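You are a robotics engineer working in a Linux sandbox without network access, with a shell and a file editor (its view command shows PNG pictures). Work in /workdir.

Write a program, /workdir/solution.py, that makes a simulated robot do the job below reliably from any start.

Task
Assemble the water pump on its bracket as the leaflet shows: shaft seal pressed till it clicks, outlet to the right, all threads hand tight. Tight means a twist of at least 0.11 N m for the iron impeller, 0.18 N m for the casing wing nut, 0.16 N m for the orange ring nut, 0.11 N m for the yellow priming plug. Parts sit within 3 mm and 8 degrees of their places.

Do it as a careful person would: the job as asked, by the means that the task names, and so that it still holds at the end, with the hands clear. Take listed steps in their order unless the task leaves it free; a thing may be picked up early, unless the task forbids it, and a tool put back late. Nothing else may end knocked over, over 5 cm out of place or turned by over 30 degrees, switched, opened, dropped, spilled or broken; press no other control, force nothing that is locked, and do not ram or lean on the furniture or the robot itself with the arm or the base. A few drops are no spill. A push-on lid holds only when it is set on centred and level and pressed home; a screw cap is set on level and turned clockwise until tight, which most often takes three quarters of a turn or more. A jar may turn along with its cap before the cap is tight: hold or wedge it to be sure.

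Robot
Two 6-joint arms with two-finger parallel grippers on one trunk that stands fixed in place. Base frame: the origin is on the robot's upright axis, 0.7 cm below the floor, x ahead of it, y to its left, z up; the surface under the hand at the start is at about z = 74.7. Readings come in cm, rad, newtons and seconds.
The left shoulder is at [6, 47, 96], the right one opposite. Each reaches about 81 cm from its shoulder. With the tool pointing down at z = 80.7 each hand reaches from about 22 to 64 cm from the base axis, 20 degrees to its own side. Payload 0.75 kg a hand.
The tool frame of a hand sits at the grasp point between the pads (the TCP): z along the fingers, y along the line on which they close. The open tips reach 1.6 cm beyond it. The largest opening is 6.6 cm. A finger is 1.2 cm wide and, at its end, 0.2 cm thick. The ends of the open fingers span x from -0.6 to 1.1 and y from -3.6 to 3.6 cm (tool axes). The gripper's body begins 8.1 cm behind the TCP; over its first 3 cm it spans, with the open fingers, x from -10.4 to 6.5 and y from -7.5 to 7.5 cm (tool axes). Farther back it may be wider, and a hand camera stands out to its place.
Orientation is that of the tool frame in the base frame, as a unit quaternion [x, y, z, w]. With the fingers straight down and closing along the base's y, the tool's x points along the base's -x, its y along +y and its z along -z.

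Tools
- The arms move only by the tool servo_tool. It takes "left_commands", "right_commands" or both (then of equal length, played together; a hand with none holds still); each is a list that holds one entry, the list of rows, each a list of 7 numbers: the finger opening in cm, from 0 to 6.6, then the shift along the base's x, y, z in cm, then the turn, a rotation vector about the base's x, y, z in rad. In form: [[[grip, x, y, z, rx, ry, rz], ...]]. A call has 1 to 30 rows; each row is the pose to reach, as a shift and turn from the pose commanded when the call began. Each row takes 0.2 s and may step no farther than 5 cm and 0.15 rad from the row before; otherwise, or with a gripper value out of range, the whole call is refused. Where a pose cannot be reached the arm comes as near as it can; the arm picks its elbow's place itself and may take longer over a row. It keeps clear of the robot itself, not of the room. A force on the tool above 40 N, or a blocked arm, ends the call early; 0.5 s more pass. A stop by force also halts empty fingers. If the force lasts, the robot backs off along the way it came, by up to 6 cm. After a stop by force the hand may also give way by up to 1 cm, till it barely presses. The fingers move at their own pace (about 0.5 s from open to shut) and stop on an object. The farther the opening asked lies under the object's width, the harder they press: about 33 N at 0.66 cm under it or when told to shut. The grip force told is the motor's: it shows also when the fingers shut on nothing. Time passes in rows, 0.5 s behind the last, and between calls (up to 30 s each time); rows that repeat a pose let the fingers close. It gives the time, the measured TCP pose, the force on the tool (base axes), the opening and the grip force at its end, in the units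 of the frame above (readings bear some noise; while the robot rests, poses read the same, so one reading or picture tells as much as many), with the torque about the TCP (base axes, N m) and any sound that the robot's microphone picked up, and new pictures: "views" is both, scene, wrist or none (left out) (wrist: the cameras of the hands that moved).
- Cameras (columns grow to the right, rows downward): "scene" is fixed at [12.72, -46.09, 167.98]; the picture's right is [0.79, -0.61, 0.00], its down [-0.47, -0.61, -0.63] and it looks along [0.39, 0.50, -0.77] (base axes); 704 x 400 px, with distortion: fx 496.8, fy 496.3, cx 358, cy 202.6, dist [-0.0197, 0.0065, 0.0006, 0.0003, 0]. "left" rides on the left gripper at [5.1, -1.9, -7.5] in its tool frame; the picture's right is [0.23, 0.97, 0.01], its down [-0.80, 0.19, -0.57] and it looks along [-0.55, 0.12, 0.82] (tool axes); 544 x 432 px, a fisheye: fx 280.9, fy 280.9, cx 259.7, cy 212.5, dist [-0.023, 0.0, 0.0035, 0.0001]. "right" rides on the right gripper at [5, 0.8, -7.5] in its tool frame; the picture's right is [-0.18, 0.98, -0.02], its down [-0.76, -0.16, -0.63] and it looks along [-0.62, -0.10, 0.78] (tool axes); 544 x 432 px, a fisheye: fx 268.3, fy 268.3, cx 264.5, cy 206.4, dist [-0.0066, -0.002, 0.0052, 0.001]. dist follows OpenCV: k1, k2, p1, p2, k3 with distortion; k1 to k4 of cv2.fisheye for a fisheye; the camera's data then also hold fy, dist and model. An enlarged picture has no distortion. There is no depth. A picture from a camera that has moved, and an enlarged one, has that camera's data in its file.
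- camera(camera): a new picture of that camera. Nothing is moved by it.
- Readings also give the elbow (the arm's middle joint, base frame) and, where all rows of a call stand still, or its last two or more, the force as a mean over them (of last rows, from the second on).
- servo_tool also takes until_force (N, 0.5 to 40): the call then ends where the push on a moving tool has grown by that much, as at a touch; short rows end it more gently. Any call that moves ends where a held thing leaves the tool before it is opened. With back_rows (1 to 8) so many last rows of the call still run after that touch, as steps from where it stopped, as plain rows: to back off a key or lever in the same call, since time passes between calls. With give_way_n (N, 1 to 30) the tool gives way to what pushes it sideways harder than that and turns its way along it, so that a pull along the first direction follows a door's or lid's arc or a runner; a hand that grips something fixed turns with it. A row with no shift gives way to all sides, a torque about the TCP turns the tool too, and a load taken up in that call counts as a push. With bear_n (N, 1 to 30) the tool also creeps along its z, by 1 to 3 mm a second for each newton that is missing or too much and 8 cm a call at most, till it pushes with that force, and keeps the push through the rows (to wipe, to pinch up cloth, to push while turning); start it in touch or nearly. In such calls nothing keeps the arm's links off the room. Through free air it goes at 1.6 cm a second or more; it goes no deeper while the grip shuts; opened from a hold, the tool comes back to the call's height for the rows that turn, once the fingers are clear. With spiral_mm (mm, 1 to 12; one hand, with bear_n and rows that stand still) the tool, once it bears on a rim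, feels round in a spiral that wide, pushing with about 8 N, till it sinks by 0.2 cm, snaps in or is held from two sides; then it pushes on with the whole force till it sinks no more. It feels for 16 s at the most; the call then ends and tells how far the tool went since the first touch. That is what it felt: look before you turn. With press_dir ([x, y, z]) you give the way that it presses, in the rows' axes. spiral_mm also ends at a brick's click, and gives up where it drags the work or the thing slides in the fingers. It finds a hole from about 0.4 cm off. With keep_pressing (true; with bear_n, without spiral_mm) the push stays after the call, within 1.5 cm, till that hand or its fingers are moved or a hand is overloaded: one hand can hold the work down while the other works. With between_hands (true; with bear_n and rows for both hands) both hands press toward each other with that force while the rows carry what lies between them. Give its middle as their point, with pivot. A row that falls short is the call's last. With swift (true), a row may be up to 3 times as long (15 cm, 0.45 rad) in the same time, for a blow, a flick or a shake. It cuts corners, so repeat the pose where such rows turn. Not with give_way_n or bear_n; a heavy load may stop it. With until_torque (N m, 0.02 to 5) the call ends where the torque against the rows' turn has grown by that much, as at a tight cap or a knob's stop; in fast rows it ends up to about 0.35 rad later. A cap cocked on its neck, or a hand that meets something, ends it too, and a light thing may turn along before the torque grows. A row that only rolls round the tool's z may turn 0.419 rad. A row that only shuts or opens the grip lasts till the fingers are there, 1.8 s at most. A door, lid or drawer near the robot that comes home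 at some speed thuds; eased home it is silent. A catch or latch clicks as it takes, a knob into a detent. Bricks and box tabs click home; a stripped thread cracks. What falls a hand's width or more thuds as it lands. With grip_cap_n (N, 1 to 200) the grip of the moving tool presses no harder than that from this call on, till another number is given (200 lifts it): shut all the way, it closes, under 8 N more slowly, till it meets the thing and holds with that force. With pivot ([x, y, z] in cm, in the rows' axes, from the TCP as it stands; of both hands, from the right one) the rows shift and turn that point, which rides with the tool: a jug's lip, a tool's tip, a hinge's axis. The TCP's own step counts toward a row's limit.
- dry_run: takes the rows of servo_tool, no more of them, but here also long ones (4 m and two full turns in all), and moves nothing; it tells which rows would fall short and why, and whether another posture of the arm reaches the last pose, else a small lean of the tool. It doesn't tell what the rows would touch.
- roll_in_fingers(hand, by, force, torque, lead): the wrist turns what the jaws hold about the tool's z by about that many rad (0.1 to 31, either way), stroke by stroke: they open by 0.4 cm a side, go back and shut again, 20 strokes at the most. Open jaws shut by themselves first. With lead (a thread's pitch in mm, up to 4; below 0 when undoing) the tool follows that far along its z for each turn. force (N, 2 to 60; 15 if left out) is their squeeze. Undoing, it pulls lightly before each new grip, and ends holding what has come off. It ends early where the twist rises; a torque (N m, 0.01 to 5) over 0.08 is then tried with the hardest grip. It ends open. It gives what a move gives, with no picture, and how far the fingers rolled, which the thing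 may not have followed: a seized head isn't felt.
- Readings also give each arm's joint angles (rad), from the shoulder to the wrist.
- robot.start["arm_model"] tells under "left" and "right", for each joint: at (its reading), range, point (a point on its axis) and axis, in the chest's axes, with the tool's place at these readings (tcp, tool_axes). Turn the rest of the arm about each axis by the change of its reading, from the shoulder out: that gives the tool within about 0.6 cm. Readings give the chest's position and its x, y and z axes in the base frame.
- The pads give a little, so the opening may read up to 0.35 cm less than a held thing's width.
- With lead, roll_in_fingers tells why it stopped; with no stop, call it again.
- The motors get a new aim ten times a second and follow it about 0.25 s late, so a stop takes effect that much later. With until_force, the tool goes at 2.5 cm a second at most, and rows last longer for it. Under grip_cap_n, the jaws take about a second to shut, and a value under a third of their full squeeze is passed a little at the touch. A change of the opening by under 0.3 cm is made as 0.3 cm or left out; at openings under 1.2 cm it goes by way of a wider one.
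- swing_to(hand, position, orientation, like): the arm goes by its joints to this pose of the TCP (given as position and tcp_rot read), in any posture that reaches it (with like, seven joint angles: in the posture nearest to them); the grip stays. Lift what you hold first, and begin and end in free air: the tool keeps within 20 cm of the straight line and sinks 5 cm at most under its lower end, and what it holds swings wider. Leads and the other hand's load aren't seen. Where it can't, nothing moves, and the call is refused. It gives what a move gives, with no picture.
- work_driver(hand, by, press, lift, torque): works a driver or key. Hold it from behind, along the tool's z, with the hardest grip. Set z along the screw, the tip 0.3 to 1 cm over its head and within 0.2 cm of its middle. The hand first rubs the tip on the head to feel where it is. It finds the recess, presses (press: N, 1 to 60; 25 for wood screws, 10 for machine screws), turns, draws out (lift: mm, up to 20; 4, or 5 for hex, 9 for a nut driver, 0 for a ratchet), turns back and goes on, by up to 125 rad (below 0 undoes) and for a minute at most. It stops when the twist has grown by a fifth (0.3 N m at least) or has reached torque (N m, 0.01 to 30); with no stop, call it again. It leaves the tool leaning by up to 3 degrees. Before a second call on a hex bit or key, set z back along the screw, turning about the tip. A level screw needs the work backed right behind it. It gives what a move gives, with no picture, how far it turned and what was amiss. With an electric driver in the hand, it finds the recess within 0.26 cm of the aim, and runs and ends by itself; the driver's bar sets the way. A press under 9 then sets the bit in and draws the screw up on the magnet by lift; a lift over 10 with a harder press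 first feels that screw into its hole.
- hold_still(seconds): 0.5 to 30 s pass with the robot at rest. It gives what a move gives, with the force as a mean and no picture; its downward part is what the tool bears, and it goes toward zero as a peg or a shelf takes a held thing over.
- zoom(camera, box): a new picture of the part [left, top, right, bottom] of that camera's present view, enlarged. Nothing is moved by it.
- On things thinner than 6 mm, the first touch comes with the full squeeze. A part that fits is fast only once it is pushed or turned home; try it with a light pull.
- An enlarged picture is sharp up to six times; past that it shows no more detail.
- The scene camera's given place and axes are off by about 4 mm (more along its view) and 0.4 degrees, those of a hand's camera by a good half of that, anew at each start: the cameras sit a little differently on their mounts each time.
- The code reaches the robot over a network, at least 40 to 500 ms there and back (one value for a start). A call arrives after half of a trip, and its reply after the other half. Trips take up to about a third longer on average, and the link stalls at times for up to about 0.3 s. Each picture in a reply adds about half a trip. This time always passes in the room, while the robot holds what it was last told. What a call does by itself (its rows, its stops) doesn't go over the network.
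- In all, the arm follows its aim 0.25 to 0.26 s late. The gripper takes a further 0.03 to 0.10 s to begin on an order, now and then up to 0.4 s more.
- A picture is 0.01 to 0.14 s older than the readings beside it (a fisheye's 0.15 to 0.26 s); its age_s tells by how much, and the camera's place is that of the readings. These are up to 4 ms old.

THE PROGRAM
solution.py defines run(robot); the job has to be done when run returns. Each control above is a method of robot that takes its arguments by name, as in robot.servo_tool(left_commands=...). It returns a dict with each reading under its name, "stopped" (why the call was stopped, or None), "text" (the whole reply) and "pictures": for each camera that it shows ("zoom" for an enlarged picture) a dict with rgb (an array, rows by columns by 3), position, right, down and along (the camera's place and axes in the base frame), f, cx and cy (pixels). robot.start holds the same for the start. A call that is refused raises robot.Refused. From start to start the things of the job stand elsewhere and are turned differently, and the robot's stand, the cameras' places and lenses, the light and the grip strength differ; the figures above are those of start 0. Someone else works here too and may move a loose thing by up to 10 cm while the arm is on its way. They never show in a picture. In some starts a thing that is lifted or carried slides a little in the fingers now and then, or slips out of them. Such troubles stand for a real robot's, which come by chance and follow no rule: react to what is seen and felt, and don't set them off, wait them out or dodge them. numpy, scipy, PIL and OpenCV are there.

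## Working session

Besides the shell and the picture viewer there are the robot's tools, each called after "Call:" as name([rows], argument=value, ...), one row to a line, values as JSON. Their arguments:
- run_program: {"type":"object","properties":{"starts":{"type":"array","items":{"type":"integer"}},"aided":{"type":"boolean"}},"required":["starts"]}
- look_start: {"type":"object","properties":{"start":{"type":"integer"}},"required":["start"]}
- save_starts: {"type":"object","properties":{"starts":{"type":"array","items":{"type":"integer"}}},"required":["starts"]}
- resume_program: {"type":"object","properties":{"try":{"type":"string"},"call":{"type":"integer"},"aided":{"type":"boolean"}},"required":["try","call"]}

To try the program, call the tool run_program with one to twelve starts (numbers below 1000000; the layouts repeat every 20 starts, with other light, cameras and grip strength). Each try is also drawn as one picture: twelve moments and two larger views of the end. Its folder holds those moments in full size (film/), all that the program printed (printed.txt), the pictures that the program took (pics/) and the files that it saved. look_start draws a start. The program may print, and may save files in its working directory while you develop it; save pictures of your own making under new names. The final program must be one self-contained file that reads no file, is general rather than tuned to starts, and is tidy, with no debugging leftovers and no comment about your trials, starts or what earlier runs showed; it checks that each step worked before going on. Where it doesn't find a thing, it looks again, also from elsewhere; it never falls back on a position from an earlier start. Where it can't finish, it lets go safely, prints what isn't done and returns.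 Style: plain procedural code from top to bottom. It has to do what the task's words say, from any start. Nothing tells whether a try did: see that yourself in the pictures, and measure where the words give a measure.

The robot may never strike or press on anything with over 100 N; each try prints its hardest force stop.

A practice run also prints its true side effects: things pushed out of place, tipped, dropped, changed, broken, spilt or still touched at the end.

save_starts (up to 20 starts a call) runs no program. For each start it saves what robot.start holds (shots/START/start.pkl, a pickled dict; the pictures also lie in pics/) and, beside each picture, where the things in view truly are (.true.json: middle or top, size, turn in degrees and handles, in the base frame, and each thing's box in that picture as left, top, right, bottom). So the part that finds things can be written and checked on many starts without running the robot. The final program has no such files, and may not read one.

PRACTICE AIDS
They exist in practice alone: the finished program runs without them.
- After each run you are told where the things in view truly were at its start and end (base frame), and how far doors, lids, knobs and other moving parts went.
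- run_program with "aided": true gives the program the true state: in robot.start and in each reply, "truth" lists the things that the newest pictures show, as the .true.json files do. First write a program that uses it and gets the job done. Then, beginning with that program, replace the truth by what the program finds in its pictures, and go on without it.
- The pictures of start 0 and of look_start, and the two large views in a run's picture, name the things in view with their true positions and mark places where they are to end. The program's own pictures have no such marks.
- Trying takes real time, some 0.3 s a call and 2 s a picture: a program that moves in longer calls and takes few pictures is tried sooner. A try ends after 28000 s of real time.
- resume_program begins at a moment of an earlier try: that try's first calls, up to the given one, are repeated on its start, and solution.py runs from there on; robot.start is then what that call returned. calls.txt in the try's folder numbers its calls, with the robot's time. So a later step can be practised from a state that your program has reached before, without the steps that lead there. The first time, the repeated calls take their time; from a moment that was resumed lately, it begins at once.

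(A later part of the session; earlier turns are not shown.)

```bash
cd /workdir/dev; cat src/25_fit.py src/30_calib.py
```

```text
# ---------------------------------------------------------------- fitting solids to pictures

def edges_of(solids, eye):
    points, spans = [], []
    for kind, pose in solids:
        size = size_of(kind)
        for piece in SHAPES[kind][:1 if kind == "finger" else None]:
            middle, span = piece_edges(piece, carry_points(inv(pose), eye) / size)
            points.append(carry_points(pose, size * middle))
            spans.append(size * span @ pose[:3, :3].T)
    return np.vstack(points), np.vstack(spans)


def in_picture(view, points):
    pixels = project(view, points)
    inside = np.all((pixels > 4) & (pixels < np.subtract(view["rgb"].shape[1::-1], 5)), axis=-1)
    return inside & (unit(points - view["pose"][:3, 3]) @ view["pose"][:3, 2] > 0.55)


def hands_in(view):
    return [piece for tool, gap in view["grippers"].values() for piece in gripper_solids(tool, gap)]


def visible_edges(solids, view, screens=(), count=600):
    """Evenly spread points on the edges that the view shows, their pixels and their normals there."""
    eye = view["pose"][:3, 3]
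    points, spans = edges_of(solids, eye)
    pixels = project(view, points)
    spans = project(view, points + spans / 2) - project(view, points - spans / 2)
    length = np.cumsum(norm(spans, axis=1) * in_picture(view, points))
    chosen = np.flatnonzero(np.diff(length // max(2.0, length[-1] / count), prepend=0))
    chosen = chosen[in_sight(points[chosen], eye, [*solids, *screens, *hands_in(view)])]
    return points[chosen], pixels[chosen], unit(spans[chosen, ::-1] * [1, -1]), chosen


def softened(view):
    """The picture on a scale on which dark and light things have about equal contrast."""
    if "soft" not in view:
        blur = 0.6 if view.get("model") == "fisheye" else 0.9
        view["soft"] = cv2.GaussianBlur(np.log(view["rgb"].astype(np.float32) + 40), (0, 0), blur)
    return view["soft"]


def edge_peaks(view, pixels, normals, reach):
    """Strength (0 to 1) and exact offset of the edges met along each normal, pixel by pixel."""
    steps = np.arange(-reach - 2, reach + 3)
    line = pixels[:, None] + steps[:, None] * normals[:, None]
    rows = [cv2.remap(softened(view), (line + side * normals[:, None, ::-1] * [1, -1]).astype(np.float32), None,
                      cv2.INTER_LINEAR, borderMode=cv2.BORDER_REPLICATE) for side in (-1.5, 0, 1.5)]
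    mean = sum(rows) / 3
    across = norm(mean[:, 2:] - mean[:, :-2], axis=2) / 2
    along = norm(rows[2] - rows[0], axis=2)[:, 2:-2] / 3
    before, here, after = across[:, :-2], across[:, 1:-1], across[:, 2:]
    clean = np.maximum(here - 1.5 * along - 0.004, 0) * ((here > before) & (here >= after))
    return clean / (clean + 0.02), steps[2:-2] + np.clip((after - before) / (4 * here - 2 * before - 2 * after + 1e-9), -0.5, 0.5)


def pixel_slopes(view, points):
    return (project(view, points + 0.01 * np.eye(3)[:, None]) - project(view, points)) / 0.01


def edge_slopes(view, points, normals, centre):
    """Pixels along the normals for a turn about the centre, a shift, and a growth."""
    by_shift = np.sum(pixel_slopes(view, points) * normals, 2).T
    return np.c_[np.cross(points - centre, by_shift), by_shift, np.sum((points - centre) * by_shift, 1)]


def pulled_to_edges(strength, offset, expected, blur):
    """For each model point the offset of the edges near where it is expected, and how sure that is."""
    vote = strength * np.exp(-0.5 * ((offset - expected[..., None]) / blur) ** 2)
    total = vote.sum(-1)
    return (vote * offset).sum(-1) / (total + 1e-9), total / (total + 0.25)


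def middle_of(kind, pose):
    return carry_points(pose, size_of(kind) * UP * (solid(kind)["low"] + solid(kind)["high"]) / 2)


def fit(solids, views, spread, screens=(), blurs=(4, 2, 1.2), growth=1e-6, wobble=0.0015):
    """Move the solids as one until their edges lie on those of the pictures.

    spread is how far they may turn about and shift along x, y and z; wobble is each picture's own error.
    Returns the move, the share of the edges that were found, and by how much the solids seem larger.
    """
    centre = middle_of(*solids[0])
    spread = np.r_[spread, growth, np.repeat([wobble * view["f"] * (len(views) > 1) for view in views], 2)] + 1e-6
    state = np.zeros(len(spread))
    move, support = np.eye(4), 0.0
    for blur in blurs:
        found = []
        for number, view in enumerate(views):
            points, pixels, normals, _ = visible_edges([(kind, move @ pose) for kind, pose in solids], view, screens)
            if len(points) > 10:
                slopes = np.zeros((len(points), len(state)))
                slopes[:, :7] = edge_slopes(view, points, normals, centre + state[3:6])
                slopes[:, 7 + 2 * number:9 + 2 * number] = normals
                pixels += normals * (slopes[:, 6:] @ state[6:])[:, None]
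                found.append((slopes, *edge_peaks(view, pixels, normals, int(3 * blur + 3))))
        if not found:
            return move, 0.0, 0.0
        slopes, strength, offset = map(np.vstack, zip(*found))
        change = np.zeros(len(state))
        for _ in range(10):
            target, sure = pulled_to_edges(strength, offset, slopes @ change, blur)
            weighted = slopes.T * sure / (4 * blur ** 2)
            change = np.linalg.solve(weighted @ slopes + np.diag(spread ** -2), weighted @ target - state / spread ** 2)
        state += change
        move, support = frame(state[:3], centre + state[3:6]) @ frame(shift=-centre), sure.mean()
    return move, support, state[6]


def edge_energy(view, shrink):
    """For each of eight directions, how much more of an edge each pixel is than its surroundings."""
    maps = view.setdefault("energy", {})
    if shrink not in maps:
        small = cv2.resize(softened(view), None, fx=1 / shrink, fy=1 / shrink, interpolation=cv2.INTER_AREA)
        dx, dy = cv2.Scharr(small, -1, 1, 0) / 32, cv2.Scharr(small, -1, 0, 1) / 32
        slopes = [norm(dx * np.cos(angle) + dy * np.sin(angle), axis=2) for angle in np.arange(8, dtype=np.float32) * np.pi / 8]
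        clean = np.maximum(slopes - np.roll(slopes, 4, 0) - 0.006, 0)
        maps[shrink] = np.array([np.pad(cv2.GaussianBlur(edge, (0, 0), 0.7) - cv2.GaussianBlur(edge, (0, 0), 5), 1)
                                 for edge in clean / (clean + 0.06)], np.float16)
    return maps[shrink]


def best_shift(solids, views, reach, screens=()):
    """The shift within reach (along x, y and z) at which the solids' edges meet the most edges, and its score."""
    centre = middle_of(*solids[0])
    step = max(0.08, (np.prod(np.add(reach, 0.05)) / 1000) ** (1 / 3))
    shifts = np.column_stack(combinations(*[np.linspace(-far, far, 2 * round(far / step) + 1) * (far > step / 2) for far in reach]))
    shifts = shifts.astype(np.float32)
    scores, count = np.zeros(len(shifts)), 20
    for view in views:
        points, pixels, normals, _ = visible_edges(solids, view, screens, 300)
        shrink = 2 ** int(np.clip(np.log2(1.4 * step * view["f"] / norm(centre - view["pose"][:3, 3])), 0, 3))
        energy = edge_energy(view, shrink)
        slopes = np.array([*pixel_slopes(view, points), pixels + 0.5 + shrink], np.float32) / shrink
        columns, rows = (np.clip(np.insert(shifts, 3, 1, 1) @ slopes[..., axis], 0, energy.shape[2 - axis] - 1).astype(np.int16)
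                         for axis in (0, 1))
        direction = np.round(np.arctan2(normals[:, 1], normals[:, 0]) * 8 / np.pi).astype(int) % 8
        scores += energy[direction, rows, columns].sum(1, np.float32)
        count += len(pixels)
    scores *= 1 - 0.05 * np.sum((shifts / np.add(reach, 0.05)) ** 2, 1)
    return shifts[scores.argmax()], scores.max() / count


def locate(kind, guesses, views, reach, turn=0.05, screens=(), tries=2):
    """The best pose of a solid near any of the guessed ones, and the share of its edges that the views show there."""
    rough = [(*best_shift([(kind, guess)], views[-3:], reach, screens), guess) for guess in np.reshape(guesses, (-1, 4, 4))]
    results = []
    for shift, _, guess in sorted(rough, key=itemgetter(1))[-tries:]:
        move, support, _ = fit([(kind, shifted(guess, shift))], views, np.r_[np.ones(3) * turn, np.minimum(reach, 0.5)], screens)
        results.append((move @ shifted(guess, shift), support))
    return max(results, key=itemgetter(1))


# ---------------------------------------------------------------- self-calibration

# x, y to the hand's own side, z, lean, direction of the lean from straight out, roll
SURVEY = [(33, 18, 96, 0.00, 0.0, -0.6), (34, 2, 95, 0.10, 0.0, 0.7), (42, 4, 99, 0.25, -1.2, 1.3),
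          (50, 3, 95, 0.35, 0.6, -0.4), (47, 16, 100, 0.25, 1.3, -1.2), (58, 16, 94, 0.30, -0.3, 0.3),
          (44, 28, 94, 0.00, 0.0, 1.5), (55, 27, 97, 0.05, 0.0, 2.5), (58, 28, 99, 0.20, 0.0, -1.3),
          (62, 38, 95, 0.25, -0.9, -0.4), (54, 40, 99, 0.05, 0.0, 1.2), (50, 44, 98, 0.30, 1.2, 0.0),
          (52, 50, 99, 0.00, 0.0, -2.5), (43, 58, 99, 0.10, 0.0, -1.2), (30, 55, 98, 0.05, 0.0, -0.1),
          (44, 43, 99, 0.00, 0.0, 1.9), (33, 41, 97, 0.10, -1.0, 1.0), (34, 42, 96, 0.15, 0.0, -1.6),
          (32, 30, 98, 0.35, 0.0, 0.2)]


def survey(hand):
    """Pictures of the hand's half of the bench from many sides."""
    side = 1 if hand == "left" else -1
    views = []
    for x, y, z, lean, direction, roll in SURVEY:
        point = np.array([x, side * y, z], float)
        swing(hand, leaning(point, heading(hand, point) - side * direction, lean, -side * (roll + direction)), FULL_OPEN)
        command("hold_still", seconds=0.5)
        views.append(snapshot(hand))
    park(hand)
    return views


def find_fingers(hand, views):
    """What stays dark in all of one hand's pictures is its fingers: mask them, and set the camera's mount by them."""
    steady = np.mean([view["rgb"] for view in views], axis=0).astype(np.uint8)
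    bright = cv2.GaussianBlur(steady.max(axis=2), (0, 0), 2)
    ARM[hand]["clear"] = cv2.erode((bright > 0.55 * np.percentile(bright, 80)).astype(np.uint8), np.ones((11, 11)))
    view = dict(ARM[hand]["lens"], rgb=steady, pose=ARM[hand]["mount"], grippers={})
    fingers = gripper_solids(np.eye(4), views[0]["grippers"][hand][1])[:2]
    shift, _ = best_shift(fingers, [view], [0.6, 0.6, 0.6])
    move, _, _ = fit([(kind, shifted(pose, shift)) for kind, pose in fingers], [view], np.repeat([0.004, 0.3], 3),
                     blurs=(5, 3, 1.5, 1, 0.7))
    ARM[hand]["seen mount"] = inv(move @ frame(shift=shift)) @ ARM[hand]["mount"]


def bench_plane(points):
    """Height at the base's axis and slopes of the nearly level plane that holds the most widely spread points."""
    points = points[(abs(points[:, 0] - 50) < 30) & (abs(points[:, 1]) < 55)]
    weights = KDTree(points).query_ball_point(points, 4, return_length=True) ** -0.8
    planes = np.column_stack(combinations(np.arange(-12, 3, 0.1) + np.median(points[:, 2]), *[np.linspace(-0.015, 0.015, 7)] * 2))
    return max(planes, key=lambda plane: (abs(plane[0] + points[:, :2] @ plane[1:] - points[:, 2]) < 0.2) @ weights)


def features_of(view):
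    spots, looks = cv2.SIFT_create(1500, contrastThreshold=0.008).detectAndCompute(
        cv2.cvtColor(view["rgb"], cv2.COLOR_RGB2GRAY), ARM[view["camera"]]["clear"])
    return lens_rays(view, np.array([spot.pt for spot in spots]) - 0.25), np.sqrt(looks / looks.sum(axis=1, keepdims=True))


def feature_tracks(views, features, guided):
    """Spots seen in three or more pictures: for each sighting its picture, its spot and its ray."""
    rays, looks = zip(*features)
    sights = [(ray @ view["pose"][:3, :3].T).astype(np.float32) for ray, view in zip(rays, views)]
    first = np.cumsum([0] + [len(ray) for ray in rays])
    gazes = np.array([carry_points(view["pose"], 30 * UP) for view in views])
    links = []
    for i in range(len(views)):
        for j in np.flatnonzero(norm(gazes[:i] - gazes[i], axis=1) < 36):
            slack = 0.2 if not guided else 0.006 if views[i]["camera"] == views[j]["camera"] else 0.025
            planes = unit(np.cross(sights[i], views[j]["pose"][:3, 3] - views[i]["pose"][:3, 3])).astype(np.float32)
            distance = np.where(abs(planes @ sights[j].T) < slack, 1 - looks[i] @ looks[j].T, np.float32(0.14))
            there, best = distance.argmin(axis=1), distance.min(axis=1)
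            distance[np.arange(len(there)), there] = 1
            here = np.flatnonzero(best < 0.55 * distance.min(axis=1))
            there = there[here]
            if not guided and len(set(there)) >= 20:
                flat = [ray[:, :2] / ray[:, 2:] for ray in (rays[i][here], rays[j][there])]
                agree = cv2.findEssentialMat(*flat, np.eye(3), cv2.RANSAC, 0.99, 0.005, 200)[1].ravel() > 0
                here, there = here[agree], there[agree]
            if len(set(there)) >= (6 if guided else 20):
                links.append(np.c_[first[i] + here, first[j] + there])
    links = np.vstack(links)
    graph = sparse.coo_matrix((np.ones(len(links)), links.T), (first[-1], first[-1]))
    spot = connected_components(graph, directed=False)[1]
    picture = np.repeat(np.arange(len(views)), np.diff(first))
    sightings = np.bincount(spot)
    distinct = np.bincount(np.unique(spot * len(views) + picture) // len(views))
    keep = ((sightings >= 3) & (distinct == sightings))[spot]
    return picture[keep], np.unique(spot[keep], return_inverse=True)[1], np.vstack(rays)[keep]


def adjust_bundle(views, picture, spot, rays):
    """Bundle adjustment for the arms' errors and the height of the level bench. Returns the spots in space."""
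    count = len(views)
    spread = np.r_[np.tile(np.repeat([0.008, 0.05, 0.003, 0.06, 0.004, 0.2], 3), 2), np.tile(np.repeat([0.001, 0.03], 3), count)]

    def arm_model(hand, own):
        shoulder = frame(shift=ARM[hand]["shoulder"])
        return dict(offsets=own[:6], mount=nudged(ARM[hand]["seen mount"], own[6:12]), base=nudged(shoulder, own[12:]) @ inv(shoulder))

    def camera_poses(state):
        poses = []
        for hand, own in zip(HANDS, state[:36].reshape(2, 18)):
            arm = arm_model(hand, own)
            read = np.array([view["read"] for view in views if view["camera"] == hand])
            poses.append(arm["base"] @ with_offsets(hand, read, arm["offsets"]) @ arm["mount"])
        return nudged(np.concatenate(poses), state[36:].reshape(-1, 6))

    def triangulate(poses):
        sight = np.einsum("nij,nj->ni", poses[picture, :3, :3], rays)
        across = np.eye(3) - sight[:, :, None] * sight[:, None]
        matrix, target = np.zeros((spot.max() + 1, 3, 3)), np.zeros((spot.max() + 1, 3, 1))
        np.add.at(matrix, spot, across + 1e-3 * np.eye(3))
        np.add.at(target, spot, across @ poses[picture, :3, 3:] + 1e-3 * (poses[picture, :3, 3] + 35 * sight)[..., None])
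        return np.linalg.solve(matrix, target)[..., 0]

    state = np.zeros(len(spread))
    for step in range(30):
        poses = camera_poses(state)
        if step in (0, 5, 10, 16):
            points = triangulate(poses)
        offset = points[spot] - poses[picture, :3, 3]
        reach, toward = np.maximum(norm(offset, axis=1), 5), unit(offset)
        sight = np.einsum("nij,nj->ni", poses[picture, :3, :3], rays)
        miss = norm(toward - sight, axis=1)
        noise = max(0.0015, 0.05 * 0.8 ** step)
        weight = 1 / np.hypot(noise, miss)
        by_point = (np.eye(3) - toward[:, :, None] * toward[:, None]) / reach[:, None, None]
        blocks = np.concatenate([np.cross(np.eye(3), sight[:, None]), -by_point, by_point], 2) * weight[:, None, None]
        columns = np.c_[6 * picture[:, None] + np.arange(6), 6 * count + 3 * spot[:, None] + np.arange(3)]
        slope = sparse.csr_matrix((blocks.ravel(), (np.repeat(np.arange(3 * len(miss)), 9),
                                                    np.repeat(columns, 3, axis=0).ravel())))
        pull = slope.T @ ((toward - sight) * weight[:, None]).ravel()
        normal = (slope.T @ slope).tocsc()
        cut = 6 * count
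        level = np.zeros(points.shape)
        if step == 22:
            plane = bench_plane(points)
            ROOM["bench"] = plane @ [1, 50, 0]
        if step >= 22:
            above = points[:, 2] - (plane[0] + points[:, :2] @ plane[1:] if step == 22 else ROOM["bench"])
            level[:, 2] = (abs(above) < 0.4) * (abs(points[:, 1]) < 55) / (0.08 ** 2 + 2 * above ** 2)
            pull[cut:] += (level * (points - ROOM["bench"])).ravel()
        own = (normal[cut:, cut:] + sparse.diags(2e-3 + level.ravel())).tobsr((3, 3))
        own = sparse.bsr_matrix((inv(own.data), own.indices, own.indptr))
        mixed = normal[:cut, cut:]
        chain = np.hstack([np.column_stack([twist_between(poses, camera_poses(state + probe)).ravel() / 1e-4
                                            for probe in 1e-4 * np.eye(len(state))[:36]]), np.eye(cut)])
        reduced = chain.T @ (normal[:cut, :cut] - mixed @ own @ mixed.T).toarray() @ chain
        change = -np.linalg.solve(reduced + np.diag(spread ** -2),
                                  chain.T @ (pull[:cut] - mixed @ (own @ pull[cut:])) + state / spread ** 2)
        state += change
        points -= np.clip((own @ (pull[cut:] + mixed.T @ (chain @ change))).reshape(-1, 3), -5, 5)
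    for hand, own in zip(HANDS, state[:36].reshape(2, 18)):
        ARM[hand].update(arm_model(hand, own))
    for view, pose in zip(views, camera_poses(state)):
        view.update(pose=pose, grippers={view["camera"]: (pose @ inv(ARM[view["camera"]]["mount"]), FULL_OPEN)})
    return points[np.bincount(spot, miss < 0.003) >= 3]


def calibrate(views):
    for hand in HANDS:
        find_fingers(hand, [view for view in views if view["camera"] == hand])
    features = [features_of(view) for view in views]
    for guided in (False, True):
        ROOM["spots"] = adjust_bundle(views, *feature_tracks(views, features, guided))
```

```bash
cd /workdir/dev; cat src/35_find.py src/38_search.py
```

```text
# ---------------------------------------------------------------- finding things on the bench

CELL = 0.15
MAP_X, MAP_Y = 18 + CELL * np.arange(468), -66 + CELL * np.arange(852)


# per kind: its colour as tone() gives it, its circles as radius and height, and the tilts at which it can lie (degrees)
LOOKS = {
    "bracket": ((0, 0, 0), [(5.5, 3.2), (4.2, 3.5)], [], 0.5),
    "casing": ((-0.3, 0.38, -0.37), [(4.9, 3.7), (1.58, 6.73)], [30, 100, 150], 0.55),
    "diffuser": ((0.01, -0.02, 0.22), [(4.1, 3.1), (1.19, 4.97)], [20, 90, 147], 0.5),
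    "gasket": ((0.05, -0.06, -0.55), [(4.6, 0.2), (5.2, 0.2)], [8], 0.55),
    "impeller": ((0.02, 0.02, -0.47), [(3.35, 0.3), (0.88, 2.5)], [15, 155], 0.57),
    "ring nut": ((0.27, -0.29, -0.05), [(2.55, 2), (1.27, 2.1)], [180, 15, 90], 0.55),
    "neck ring": ((0.38, -0.08, -0.27), [(1.6, 0.55), (2.22, 0.55)], [15], 0.6),
    "hose tail": ((-0.01, 0.04, -0.16), [(1.97, 0.3), (0.85, 4.38), (1.15, 4.3)], [180, 20, 100], 0.6),
    "valve": ((0.05, -0.05, -0.67), [(1.98, 1), (0.75, 2.2)], [180, 20, 50, 135], 0.6),
    "washer": ((-0.18, -0.26, 0.08), [(0.68, 0.2), (1.1, 0.2)], [25], 0.6),
    "seal": ((0.05, -0.03, -0.68), [(1.22, 1.16), (0.62, 1.16)], [180, 25, 90], 0.58),
    "plug": ((0.12, -0.51, -0.02), [(1.1, 1.1)], [90, 63, 120, 180], 0.4),
    "shim": ((0.11, -0.34, 0), [(1.115, 0.15), (0.615, 0.15)], [25], 0.56),
    "wing nut": ((0.09, -0.2, -0.42), [(0.6, 0.8), (0.315, 0.87)], [180, 36, 98, 118], 0.43),
}


def tone(view, rgb):
    """Red and blue against green, and brightness, as logarithms and against the colour of the bracket."""
    paler = rgb + np.float32(8) + np.float32(0.2) * rgb.max(-1, keepdims=True, initial=0)
    return np.log(paler) @ np.float32([[1, 0, 0], [-1, -1, 1], [0, 1, 0]]) - ARM[view["camera"]]["cast"]


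def laid_flat(view):
    """The picture laid onto the bench and weighted: its edges' direction (two channels) and strength, its tone, and 1."""
    if "flat" in view:
        return view["flat"]
    ground = np.stack(np.broadcast_arrays(MAP_X[1::3, None], MAP_Y[1::3], ROOM["bench"]), -1)
    eye = view["pose"][:3, 3]
    free = in_sight(ground.reshape(-1, 3) + unit(eye - ground).reshape(-1, 3) * 1.8, eye, assembly()).reshape(ground.shape[:2])
    coarse = np.dstack([project(view, ground), free * np.clip(2.5 * unit(eye - ground)[..., 2] - 1.05, 0, 1)])
    columns, rows, steep = cv2.split(cv2.resize(coarse.astype(np.float32), None, fx=3, fy=3))
    flat, colour = (cv2.remap(image, columns, rows, cv2.INTER_LINEAR, borderMode=cv2.BORDER_REPLICATE)
                    for image in (softened(dict(view)), tone(view, view["rgb"])))
    dx, dy = cv2.Scharr(flat, -1, 0, 1) / 32, cv2.Scharr(flat, -1, 1, 0) / 32
    even, odd = (cv2.transform(term, np.ones((1, 3))) for term in (dx * dx - dy * dy, 2 * dx * dy))
    power = np.hypot(even, odd) + 0.05 ** 2
    weight = 100 * cv2.remap(ARM[view["camera"]]["clear"], columns, rows, cv2.INTER_NEAREST) * steep
    channels = cv2.merge([even / power, odd / power, 1 - 0.05 ** 2 / power, *cv2.split(colour), np.ones_like(power)])
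    left, top, width, height = cv2.boundingRect((weight > 0).astype(np.uint8))
    flat = np.clip(np.round(channels * weight[..., None]), -127, 127)[top:top + height + 1, left:left + width + 1]
    return view.setdefault("flat", (flat.astype(np.int8), (left, top)))


def layer_of(views, height):
    """The mean of the views' channels, each moved to where it shows things of that height over the bench."""
    total = np.zeros((len(MAP_X), len(MAP_Y), 7), np.int16)
    for view in views:
        channels, corner = laid_flat(view)
        eye = view["pose"][:3, 3] - [MAP_X[0], MAP_Y[0], ROOM["bench"]]
        share = height / eye[2]
        if share < 0.7:
            warp = np.c_[np.eye(2) * (1 - share), np.multiply(corner, 1 - share) + share * eye[1::-1] / CELL]
            total += cv2.warpAffine(channels.astype(np.int16), warp, total.shape[1::-1])
    return np.moveaxis(total / (total[..., 6:] + np.float32(20)), 2, 0).astype(np.float16)


def smoothed(channel, width):
    return cv2.GaussianBlur(channel.astype(np.float32), (0, 0), width / CELL)


def roundness(layer, radius):
    """For each cell, how well the layer's edges run round it at that radius."""
    reach = int(1.1 * radius / CELL) + 3
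    x, y = np.mgrid[-reach:reach + 1, -reach:reach + 1] * CELL
    band = np.exp(-0.5 * ((np.hypot(x, y) - radius) / (0.07 + 0.015 * radius)) ** 2)
    return np.maximum(0, sum(cv2.filter2D(channel.astype(np.float32), -1, band * wave(2 * np.arctan2(y, x)) / band.sum())
                             for channel, wave in zip(layer, (np.cos, np.sin))))


def lumpiness(layer, radius):
    """For each cell, how many more edges of mixed directions the layer has within that radius than farther out."""
    inner, outer = (smoothed(layer[2], width) - np.hypot(smoothed(layer[0], width), smoothed(layer[1], width))
                    for width in (0.5 * radius, 1.2 * radius))
    return np.maximum(0, inner - outer)


def colour_misfit(kind, tones, near=False):
    """How far the tones are from the kind's own, which shows deeper in some lights, and darker close under the hand."""
    colour = np.float32(LOOKS[kind][0]) - np.float32([0, 0, near / 3])
    spread = np.float32([0.05, 0.1 if kind in ("shim", "wing nut") else 0.07, 0.2 + 0.1 * near]) + 0.15 * abs(colour)
    hue = (colour / spread)[:2]
    depth = np.clip((tones / spread)[..., :2] @ hue / (hue @ hue + 1e-6), 0.85, 1.7 + near / 2)
    misfits = ((tones - colour * depth[..., None] ** np.float32([1, 1, 0])) / spread) ** 2
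    return misfits[..., :2].sum(-1) / depth + misfits[..., 2]


def likely_places(kind, layer_at, upright, count):
    """Where the middle of a thing of the kind may be, the likeliest place first."""
    circles, shape = np.multiply(LOOKS[kind][1], ROOM["size"]), solid(kind)
    feet = np.array([0] if kind == "bracket" else [0, 0.5, 1, 1.75])
    radius = norm(shape["high"] - shape["low"]) / 3
    if upright:
        scores = [np.prod([roundness(layer_at(round(4 * (foot + z))), r) for r, z in circles], 0) ** (1 / len(circles))
                  for foot in feet]
    else:
        scores = [lumpiness(layer_at(round(4 * (foot + 0.6 * radius))), radius) for foot in feet[:3]]
    match = np.exp(-0.5 * colour_misfit(kind, np.dstack(layer_at(round(4 * circles[0, 1]) + 1)[3:6])))
    best = np.max(scores, 0) * (0.05 + smoothed(match, radius / 2)) ** (0.3 if upright else 0.8)
    cells = np.argwhere(best == ndimage.maximum_filter(best, 15))
    return [np.array([MAP_X[i], MAP_Y[j], ROOM["bench"] + feet[np.argmax([score[i, j] for score in scores])] + shape["high"][2] / 2])
            for i, j in cells[np.argsort(-best[tuple(cells.T)])[:count]]]


def views_of(point, radius, views, count=5):
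    """Cuttings around the point from the views that show it best, the best one last."""
    chosen = []
    for view in views:
        column, row = project(view, point).astype(int)
        offset = view["pose"][:3, 3] - point
        if in_picture(view, point) and ARM[view["camera"]]["clear"][row, column]:
            half = int(1.3 * radius * view["f"] / norm(offset)) + 16
            left, top = max(column - half, 0), max(row - half, 0)
            cutting = dict(view, rgb=view["rgb"][top:row + half, left:column + half], cx=view["cx"] - left, cy=view["cy"] - top)
            free = radius > 4 or in_sight(point[None], view["pose"][:3, 3], assembly())[0]
            chosen.append((free + offset[2] / norm(offset) ** 2.5, cutting))
    return [cutting for _, cutting in sorted(chosen, key=itemgetter(0))[-count:]]


def tones_at(points, views, solids):
    """The tones that the views show at those of the points which the solids leave in sight."""
    samples = [np.zeros((1, 3), np.float32)]
    for view in views:
        shown = points[in_picture(view, points)]
        shown = shown[in_sight(shown, view["pose"][:3, 3], [*solids, *hands_in(view)])]
        columns, rows = project(view, shown).round().astype(int).T
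        samples.append(tone(view, view["rgb"][rows, columns]))
    return np.vstack(samples)


def colour_of(kind, pose, views, screens=()):
    """The median tone that the views show on the solid."""
    return np.median(tones_at(skin_of(kind, pose), views, [(kind, pose), *screens]), axis=0)


def outlet_shown(pose, views, screens):
    """How many more points are blue than not where a casing at that pose has its outlet."""
    outlet = skin_of("casing", pose)[solid("casing")["skin"][:, 1] < -5.5]
    return np.sign(tones_at(outlet, views, [("casing", pose), *screens]) @ [-1, 1, 0] - 0.35).sum()


def ways_to_lie(kind, tilts, middle):
    """Poses with those tilts, in every direction that makes a difference, around the middle."""
    winged = kind in ("wing nut", "plug")
    turns = np.arange(0, np.pi, np.pi / 8) if winged else np.arange(0, 2 * np.pi, np.pi / 15) if kind == "casing" else [0]
    poses = np.vstack([
        spin(1, np.radians(tilt)) @ spin(2, turns) if tilt % 180 == 0 else
        (spin(2, np.arange(12) * np.pi / 6)[:, None] @ spin(1, np.radians(tilt)) @ spin(2, turns[::4])).reshape(-1, 4, 4)
        for tilt in tilts])
    return frame(shift=middle) @ poses @ frame(shift=-middle_of(kind, np.eye(4)))


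def recognise(kind, guesses, views, reach, screens, turn=0.2, tries=2):
    """The best pose near the guesses, and how much better than a doubtful likeness the thing there is (in shape and colour)."""
    pose, support = locate(kind, guesses, views, reach, turn, screens, tries)
    if kind == "casing":    # its three lugs fit a third of a turn off as well
        thirds = pose @ spin(2, ALL_ROUND[::8])
        pose = thirds[np.argmax(np.add([outlet_shown(third, views, screens) for third in thirds], [25, 0, 0]))]
    near = views[0].get("model") != "fisheye"
    misfit = colour_misfit(kind, colour_of(kind, pose, views, screens * near), near)
    return pose, support - LOOKS[kind][3] - 0.01 * min(misfit, 15)


def raised_edges(views):
    """Points on edges above the bench: each view's edges take the height at which the other views agree most."""
    rays = []
    for number, view in enumerate(views):
        channels, corner = laid_flat(view)
        cells = np.argwhere((channels[..., 6] > 30) & (channels[..., 2] > 0.55 * channels[..., 6]))[::2]
        eye, ground = view["pose"][:3, 3] - [MAP_X[0], MAP_Y[0], ROOM["bench"]], cells + corner[::-1]
        direction = unit(channels[tuple(cells.T)][:, :2].astype(float))
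        rays.append(np.c_[ground, (eye[:2] / CELL - ground) / eye[2], direction, np.full(len(cells), number)].astype(np.float32))
    ground, slope, direction, number = np.split(np.vstack(rays), [2, 4, 6], axis=1)
    best, heights = np.full(len(ground), 0.25), np.zeros((len(ground), 1))
    for height in np.arange(0, 12, 0.35, dtype=np.float32):
        rows, columns = np.round(ground + height * slope).clip(0, [len(MAP_X) - 1, len(MAP_Y) - 1]).astype(int).T
        even, odd, share = layer_of(views, height)[[0, 1, 6]][:, rows, columns].astype(np.float32)
        seen = 0.2 * share / (1.001 - share)
        score = ((even * direction[:, 0] + odd * direction[:, 1]) * (seen + 0.2) - 0.8) / (seen + 0.5) * (1 - 0.015 * height)
        heights[score > best] = height
        best = np.maximum(best, score)
    voxel = np.array([0.45, 0.45, 0.7])
    cells = np.round(np.c_[(ground + heights * slope) * CELL, heights + 0.1] / voxel)
    cells, votes = np.unique(np.unique(np.c_[cells, number][cells[:, 2] > 0], axis=0)[:, :3], axis=0, return_counts=True)
    return cells[votes >= 3] * voxel + [MAP_X[0], MAP_Y[0], ROOM["bench"] - 0.2]


def map_obstacles():
    """Keep what stands on the bench and is no part of the kit, as columns of points."""
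    bench, points = ROOM["bench"], ROOM["edges"]
    for kind, pose in standing():
        points = points[distance_to(kind, pose, points) > (1.5 if kind in ("bracket", "casing") else 0.9)]
    points = points[KDTree(points).query(points, 4)[0][:, -1] < 1.2]
    tall = ROOM["spots"][ROOM["spots"][:, 2] > bench + 10]
    tall = tall[KDTree(tall).query(tall, 3)[0][:, -1] < 6]
    points = np.vstack([points, *(tall + 2 * step for step in np.vstack([np.eye(3), -np.eye(3)]))])
    points = np.vstack([points[points[:, 2] > bench + drop] - drop * UP for drop in np.arange(0.5, 10, 0.7)])
    ROOM["obstacles"] = KDTree(points[norm((points - BODY["bracket"]["pose"][:3, 3])[:, :2], axis=1) > 7.5])


def measure_bracket(place, overviews):
    """Set the bracket's pose and the kit's size, and bring both arms and both cameras' colours to agree on it."""
    guesses = frame(np.outer(np.arange(-1, 1.01, 0.08), UP), place * [1, 1, 0] + (ROOM["bench"] + 3.25) * UP)
    pose, support = locate("bracket", guesses, views_of(place, 10, overviews), [0.4, 0.4, 0.4])
    if support < 0.4:
        raise Setback("the bracket is not in sight")
    BODY["bracket"] = dict(kind="bracket", pose=pose, hand=None, mounted=True)
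    views = {hand: [] for hand in HANDS}
    for hand in HANDS:
        for angle in heading(hand, place) + np.array([-1.1, 0, 1.1]):
            look_at(pose[:3, 3] + 1.5 * UP, 8, [hand], np.array([-np.cos(angle), -np.sin(angle), 1.3]))
            views[hand].append(close_up(hand, pose[:3, 3] + 1.5 * UP, 8))
            overviews.append(snapshot(hand))
    for _ in range(3):
        moves, _, growths = zip(*(fit([("bracket", pose)], views[hand], [0.01, 0.01, 0.03, 0.3, 0.3, 0.3], blurs=(6, 3, 1.5, 1),
                                      growth=0.03) for hand in HANDS))
        seen = np.array(moves) @ pose
        pose = nudged(pose, twist_between(pose, seen).mean(0))
        ROOM["size"] *= 1 + np.mean(growths)
    BODY["bracket"]["pose"] = frame(UP * yaw_of(pose), pose[:3, 3])
    for hand, own in zip(HANDS, seen):
        ARM[hand]["cast"] = colour_of("bracket", own, views[hand])
        ARM[hand]["base"] = shifted(ARM[hand]["base"], (pose - own)[:3, 3])
        say(hand, 'reg', twist_between(own, BODY["bracket"]["pose"]) * [57, 57, 57, 10, 10, 10], np.array(growths) * 100)
    for view in overviews:
        view.pop("flat", None)


def radius_of(kind):
    return norm(solid(kind)["high"] - solid(kind)["low"]) / 2.4


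def usual_tilts(kind):
    return LOOKS[kind][2][:2] if kind == "plug" else [0]


def inspect(name, pose, looks=1):
    """Look closely, from up to that many sides, at what may be the part; if it is, note its pose."""
    kind, wish, tilts = kind_of(name), None, usual_tilts(kind_of(name))
    middle, radius = middle_of(kind, pose), radius_of(kind) + 1.2
    for _ in range(looks):
        guesses = [pose, *ways_to_lie(kind, tilts, middle)[:120 * (kind != "casing")]]
        view = close_up(look_at(middle, radius, wish=wish), middle, radius)
        found, likeness = recognise(kind, guesses, [view], [0.7, 0.7, 0.25], standing(name))
        say('inspect', name, found[:3, 3] - UP * ROOM['bench'], 'tilt', np.degrees(tilt_of(found)), likeness); show('inspect', view, [(kind, found)], standing(name))
        if likeness > -0.06:
            BODY[name] = dict(kind=kind, pose=found, hand=None, mounted=False)
            return True
        wish, tilts = carry_points(spin(2, 2.1), view["pose"][:3, 3] - middle), sorted({*tilts, *LOOKS[kind][2]})
    return False


def kind_of(name):
    return name.rstrip(" 123")


def places_on_pump(name, views):
    """Where on the pump the part may have come to rest: on its own guide, or where the views show its colour."""
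    kind = kind_of(name)
    places = list(middle_of(kind, seats_of(name)[0]) + np.outer(np.arange(0.3, SEATS[kind].entry + 0.8, 1.1), UP))
    points = np.vstack([skin_of(*piece) for piece in assembly()]) + (0.2 + solid(kind)["high"][2] / 3) * UP
    points = points[np.min([distance_to(*piece, points) for piece in assembly()], 0) > 0.15]
    matches, sightings = np.zeros(len(points)), np.ones(len(points))
    for view in views_of(places[0], 12, views, 10):
        seen = in_picture(view, points) & in_sight(points, view["pose"][:3, 3], [*assembly(), *hands_in(view)])
        columns, rows = project(view, points[seen]).round().astype(int).T
        matches[seen] += np.exp(-0.5 * colour_misfit(kind, tone(view, view["rgb"][rows, columns])))
        sightings += seen
    for _ in range(3):
        places.append(points[np.argmax(matches / sightings)])
        matches[norm(points - places[-1], axis=1) < radius_of(kind) + 1] = 0
    return places


def search(name, views, places, thorough):
    """Go through the places where the views may show the part until a close look bears one out."""
    kind, doubtful = kind_of(name), []
    tilts = sorted({*usual_tilts(kind), *LOOKS[kind][2] * thorough})

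    def bears_out(pose, looks):
        if not inspect(name, pose, looks):
            PAST["mistakes"].append((kind, middle_of(kind, pose)))
        return name in BODY

    for place in places:
        if not (cuttings := views_of(place, radius_of(kind) + 1.5, views)):
            continue
        pose, likeness = recognise(kind, ways_to_lie(kind, tilts, place), cuttings, [1.2, 1.2, 0.7], assembly())
        middle = middle_of(kind, pose)
        likeness -= 0.05 * sum(other == kind and norm(spot - middle) < 1.5 for other, spot in PAST["mistakes"])
        if likeness > -0.06 and not taken(name, middle, thorough):
            if likeness < 0.06:
                doubtful.append((-likeness, pose))
            elif bears_out(pose, 2):
                return True
    return any(bears_out(pose, 1 + thorough) for _, pose in sorted(doubtful, key=itemgetter(0))[:3])


def taken(name, place, thorough):
    """Whether a known thing rules out that the part has its middle at that place."""
    seat = middle_of(kind_of(name), seats_of(name)[0])
    if thorough and norm(place[:2] - seat[:2]) < 1.5 and place[2] > seat[2] - 0.4:
        return False
    return any(distance_to(other, pose, place) < 0.05 if other in ("bracket", "gasket") or thorough and radius_of(other) > 3
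               else norm((place - middle_of(other, pose)) * [1, 1, 0.5]) < solid(other)["high"][0] for other, pose in standing())


def places_on_bench(name, layer_at, thorough):
    """The likeliest places for the part at which no known thing stands."""
    kind, places = kind_of(name), []
    orders = [False, True] if kind in WINGED else [True, False][:1 + thorough]
    for place in np.stack([likely_places(kind, layer_at, upright, 80) for upright in orders], 1).reshape(-1, 3):
        if all(norm(place - other) > 0.8 for other in places) and not taken(name, place, thorough):
            places.append(place)
    return places


def search_bench(names, views, around=None):
    """Look for the parts, all over or around a point: first as they mostly lie, then lying any way. Returns whether all are found."""
    layer_at = layers_of(views)
    for thorough, count in ((False, 70), (True, 20)):
        for name in [name for name in names if name not in BODY]:
            places = places_on_bench(name, layer_at, thorough)
            if around is not None:
                places = [place for place in places if norm(place - around) < 15][:count // 3]
            search(name, views, places[:count], thorough)
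    return all(name in BODY for name in names)


def layers_of(views):
    return lru_cache(10)(lambda quarters: layer_of(views, quarters / 4))


def take_stock():
    """Calibrate both arms on pictures of the bench, then find the bracket, the parts and the obstacles."""
    park("right")
    views = survey("left") + survey("right")
    calibrate(views)
    ROOM["obstacles"] = KDTree(ROOM["spots"])
    measure_bracket(likely_places("bracket", layers_of(views), True, 1)[0], views)
    ROOM["edges"] = raised_edges(views)
    map_obstacles()
    search_bench(sorted(ORDER, key=lambda name: list(LOOKS).index(kind_of(name))), views)
    map_obstacles()
```

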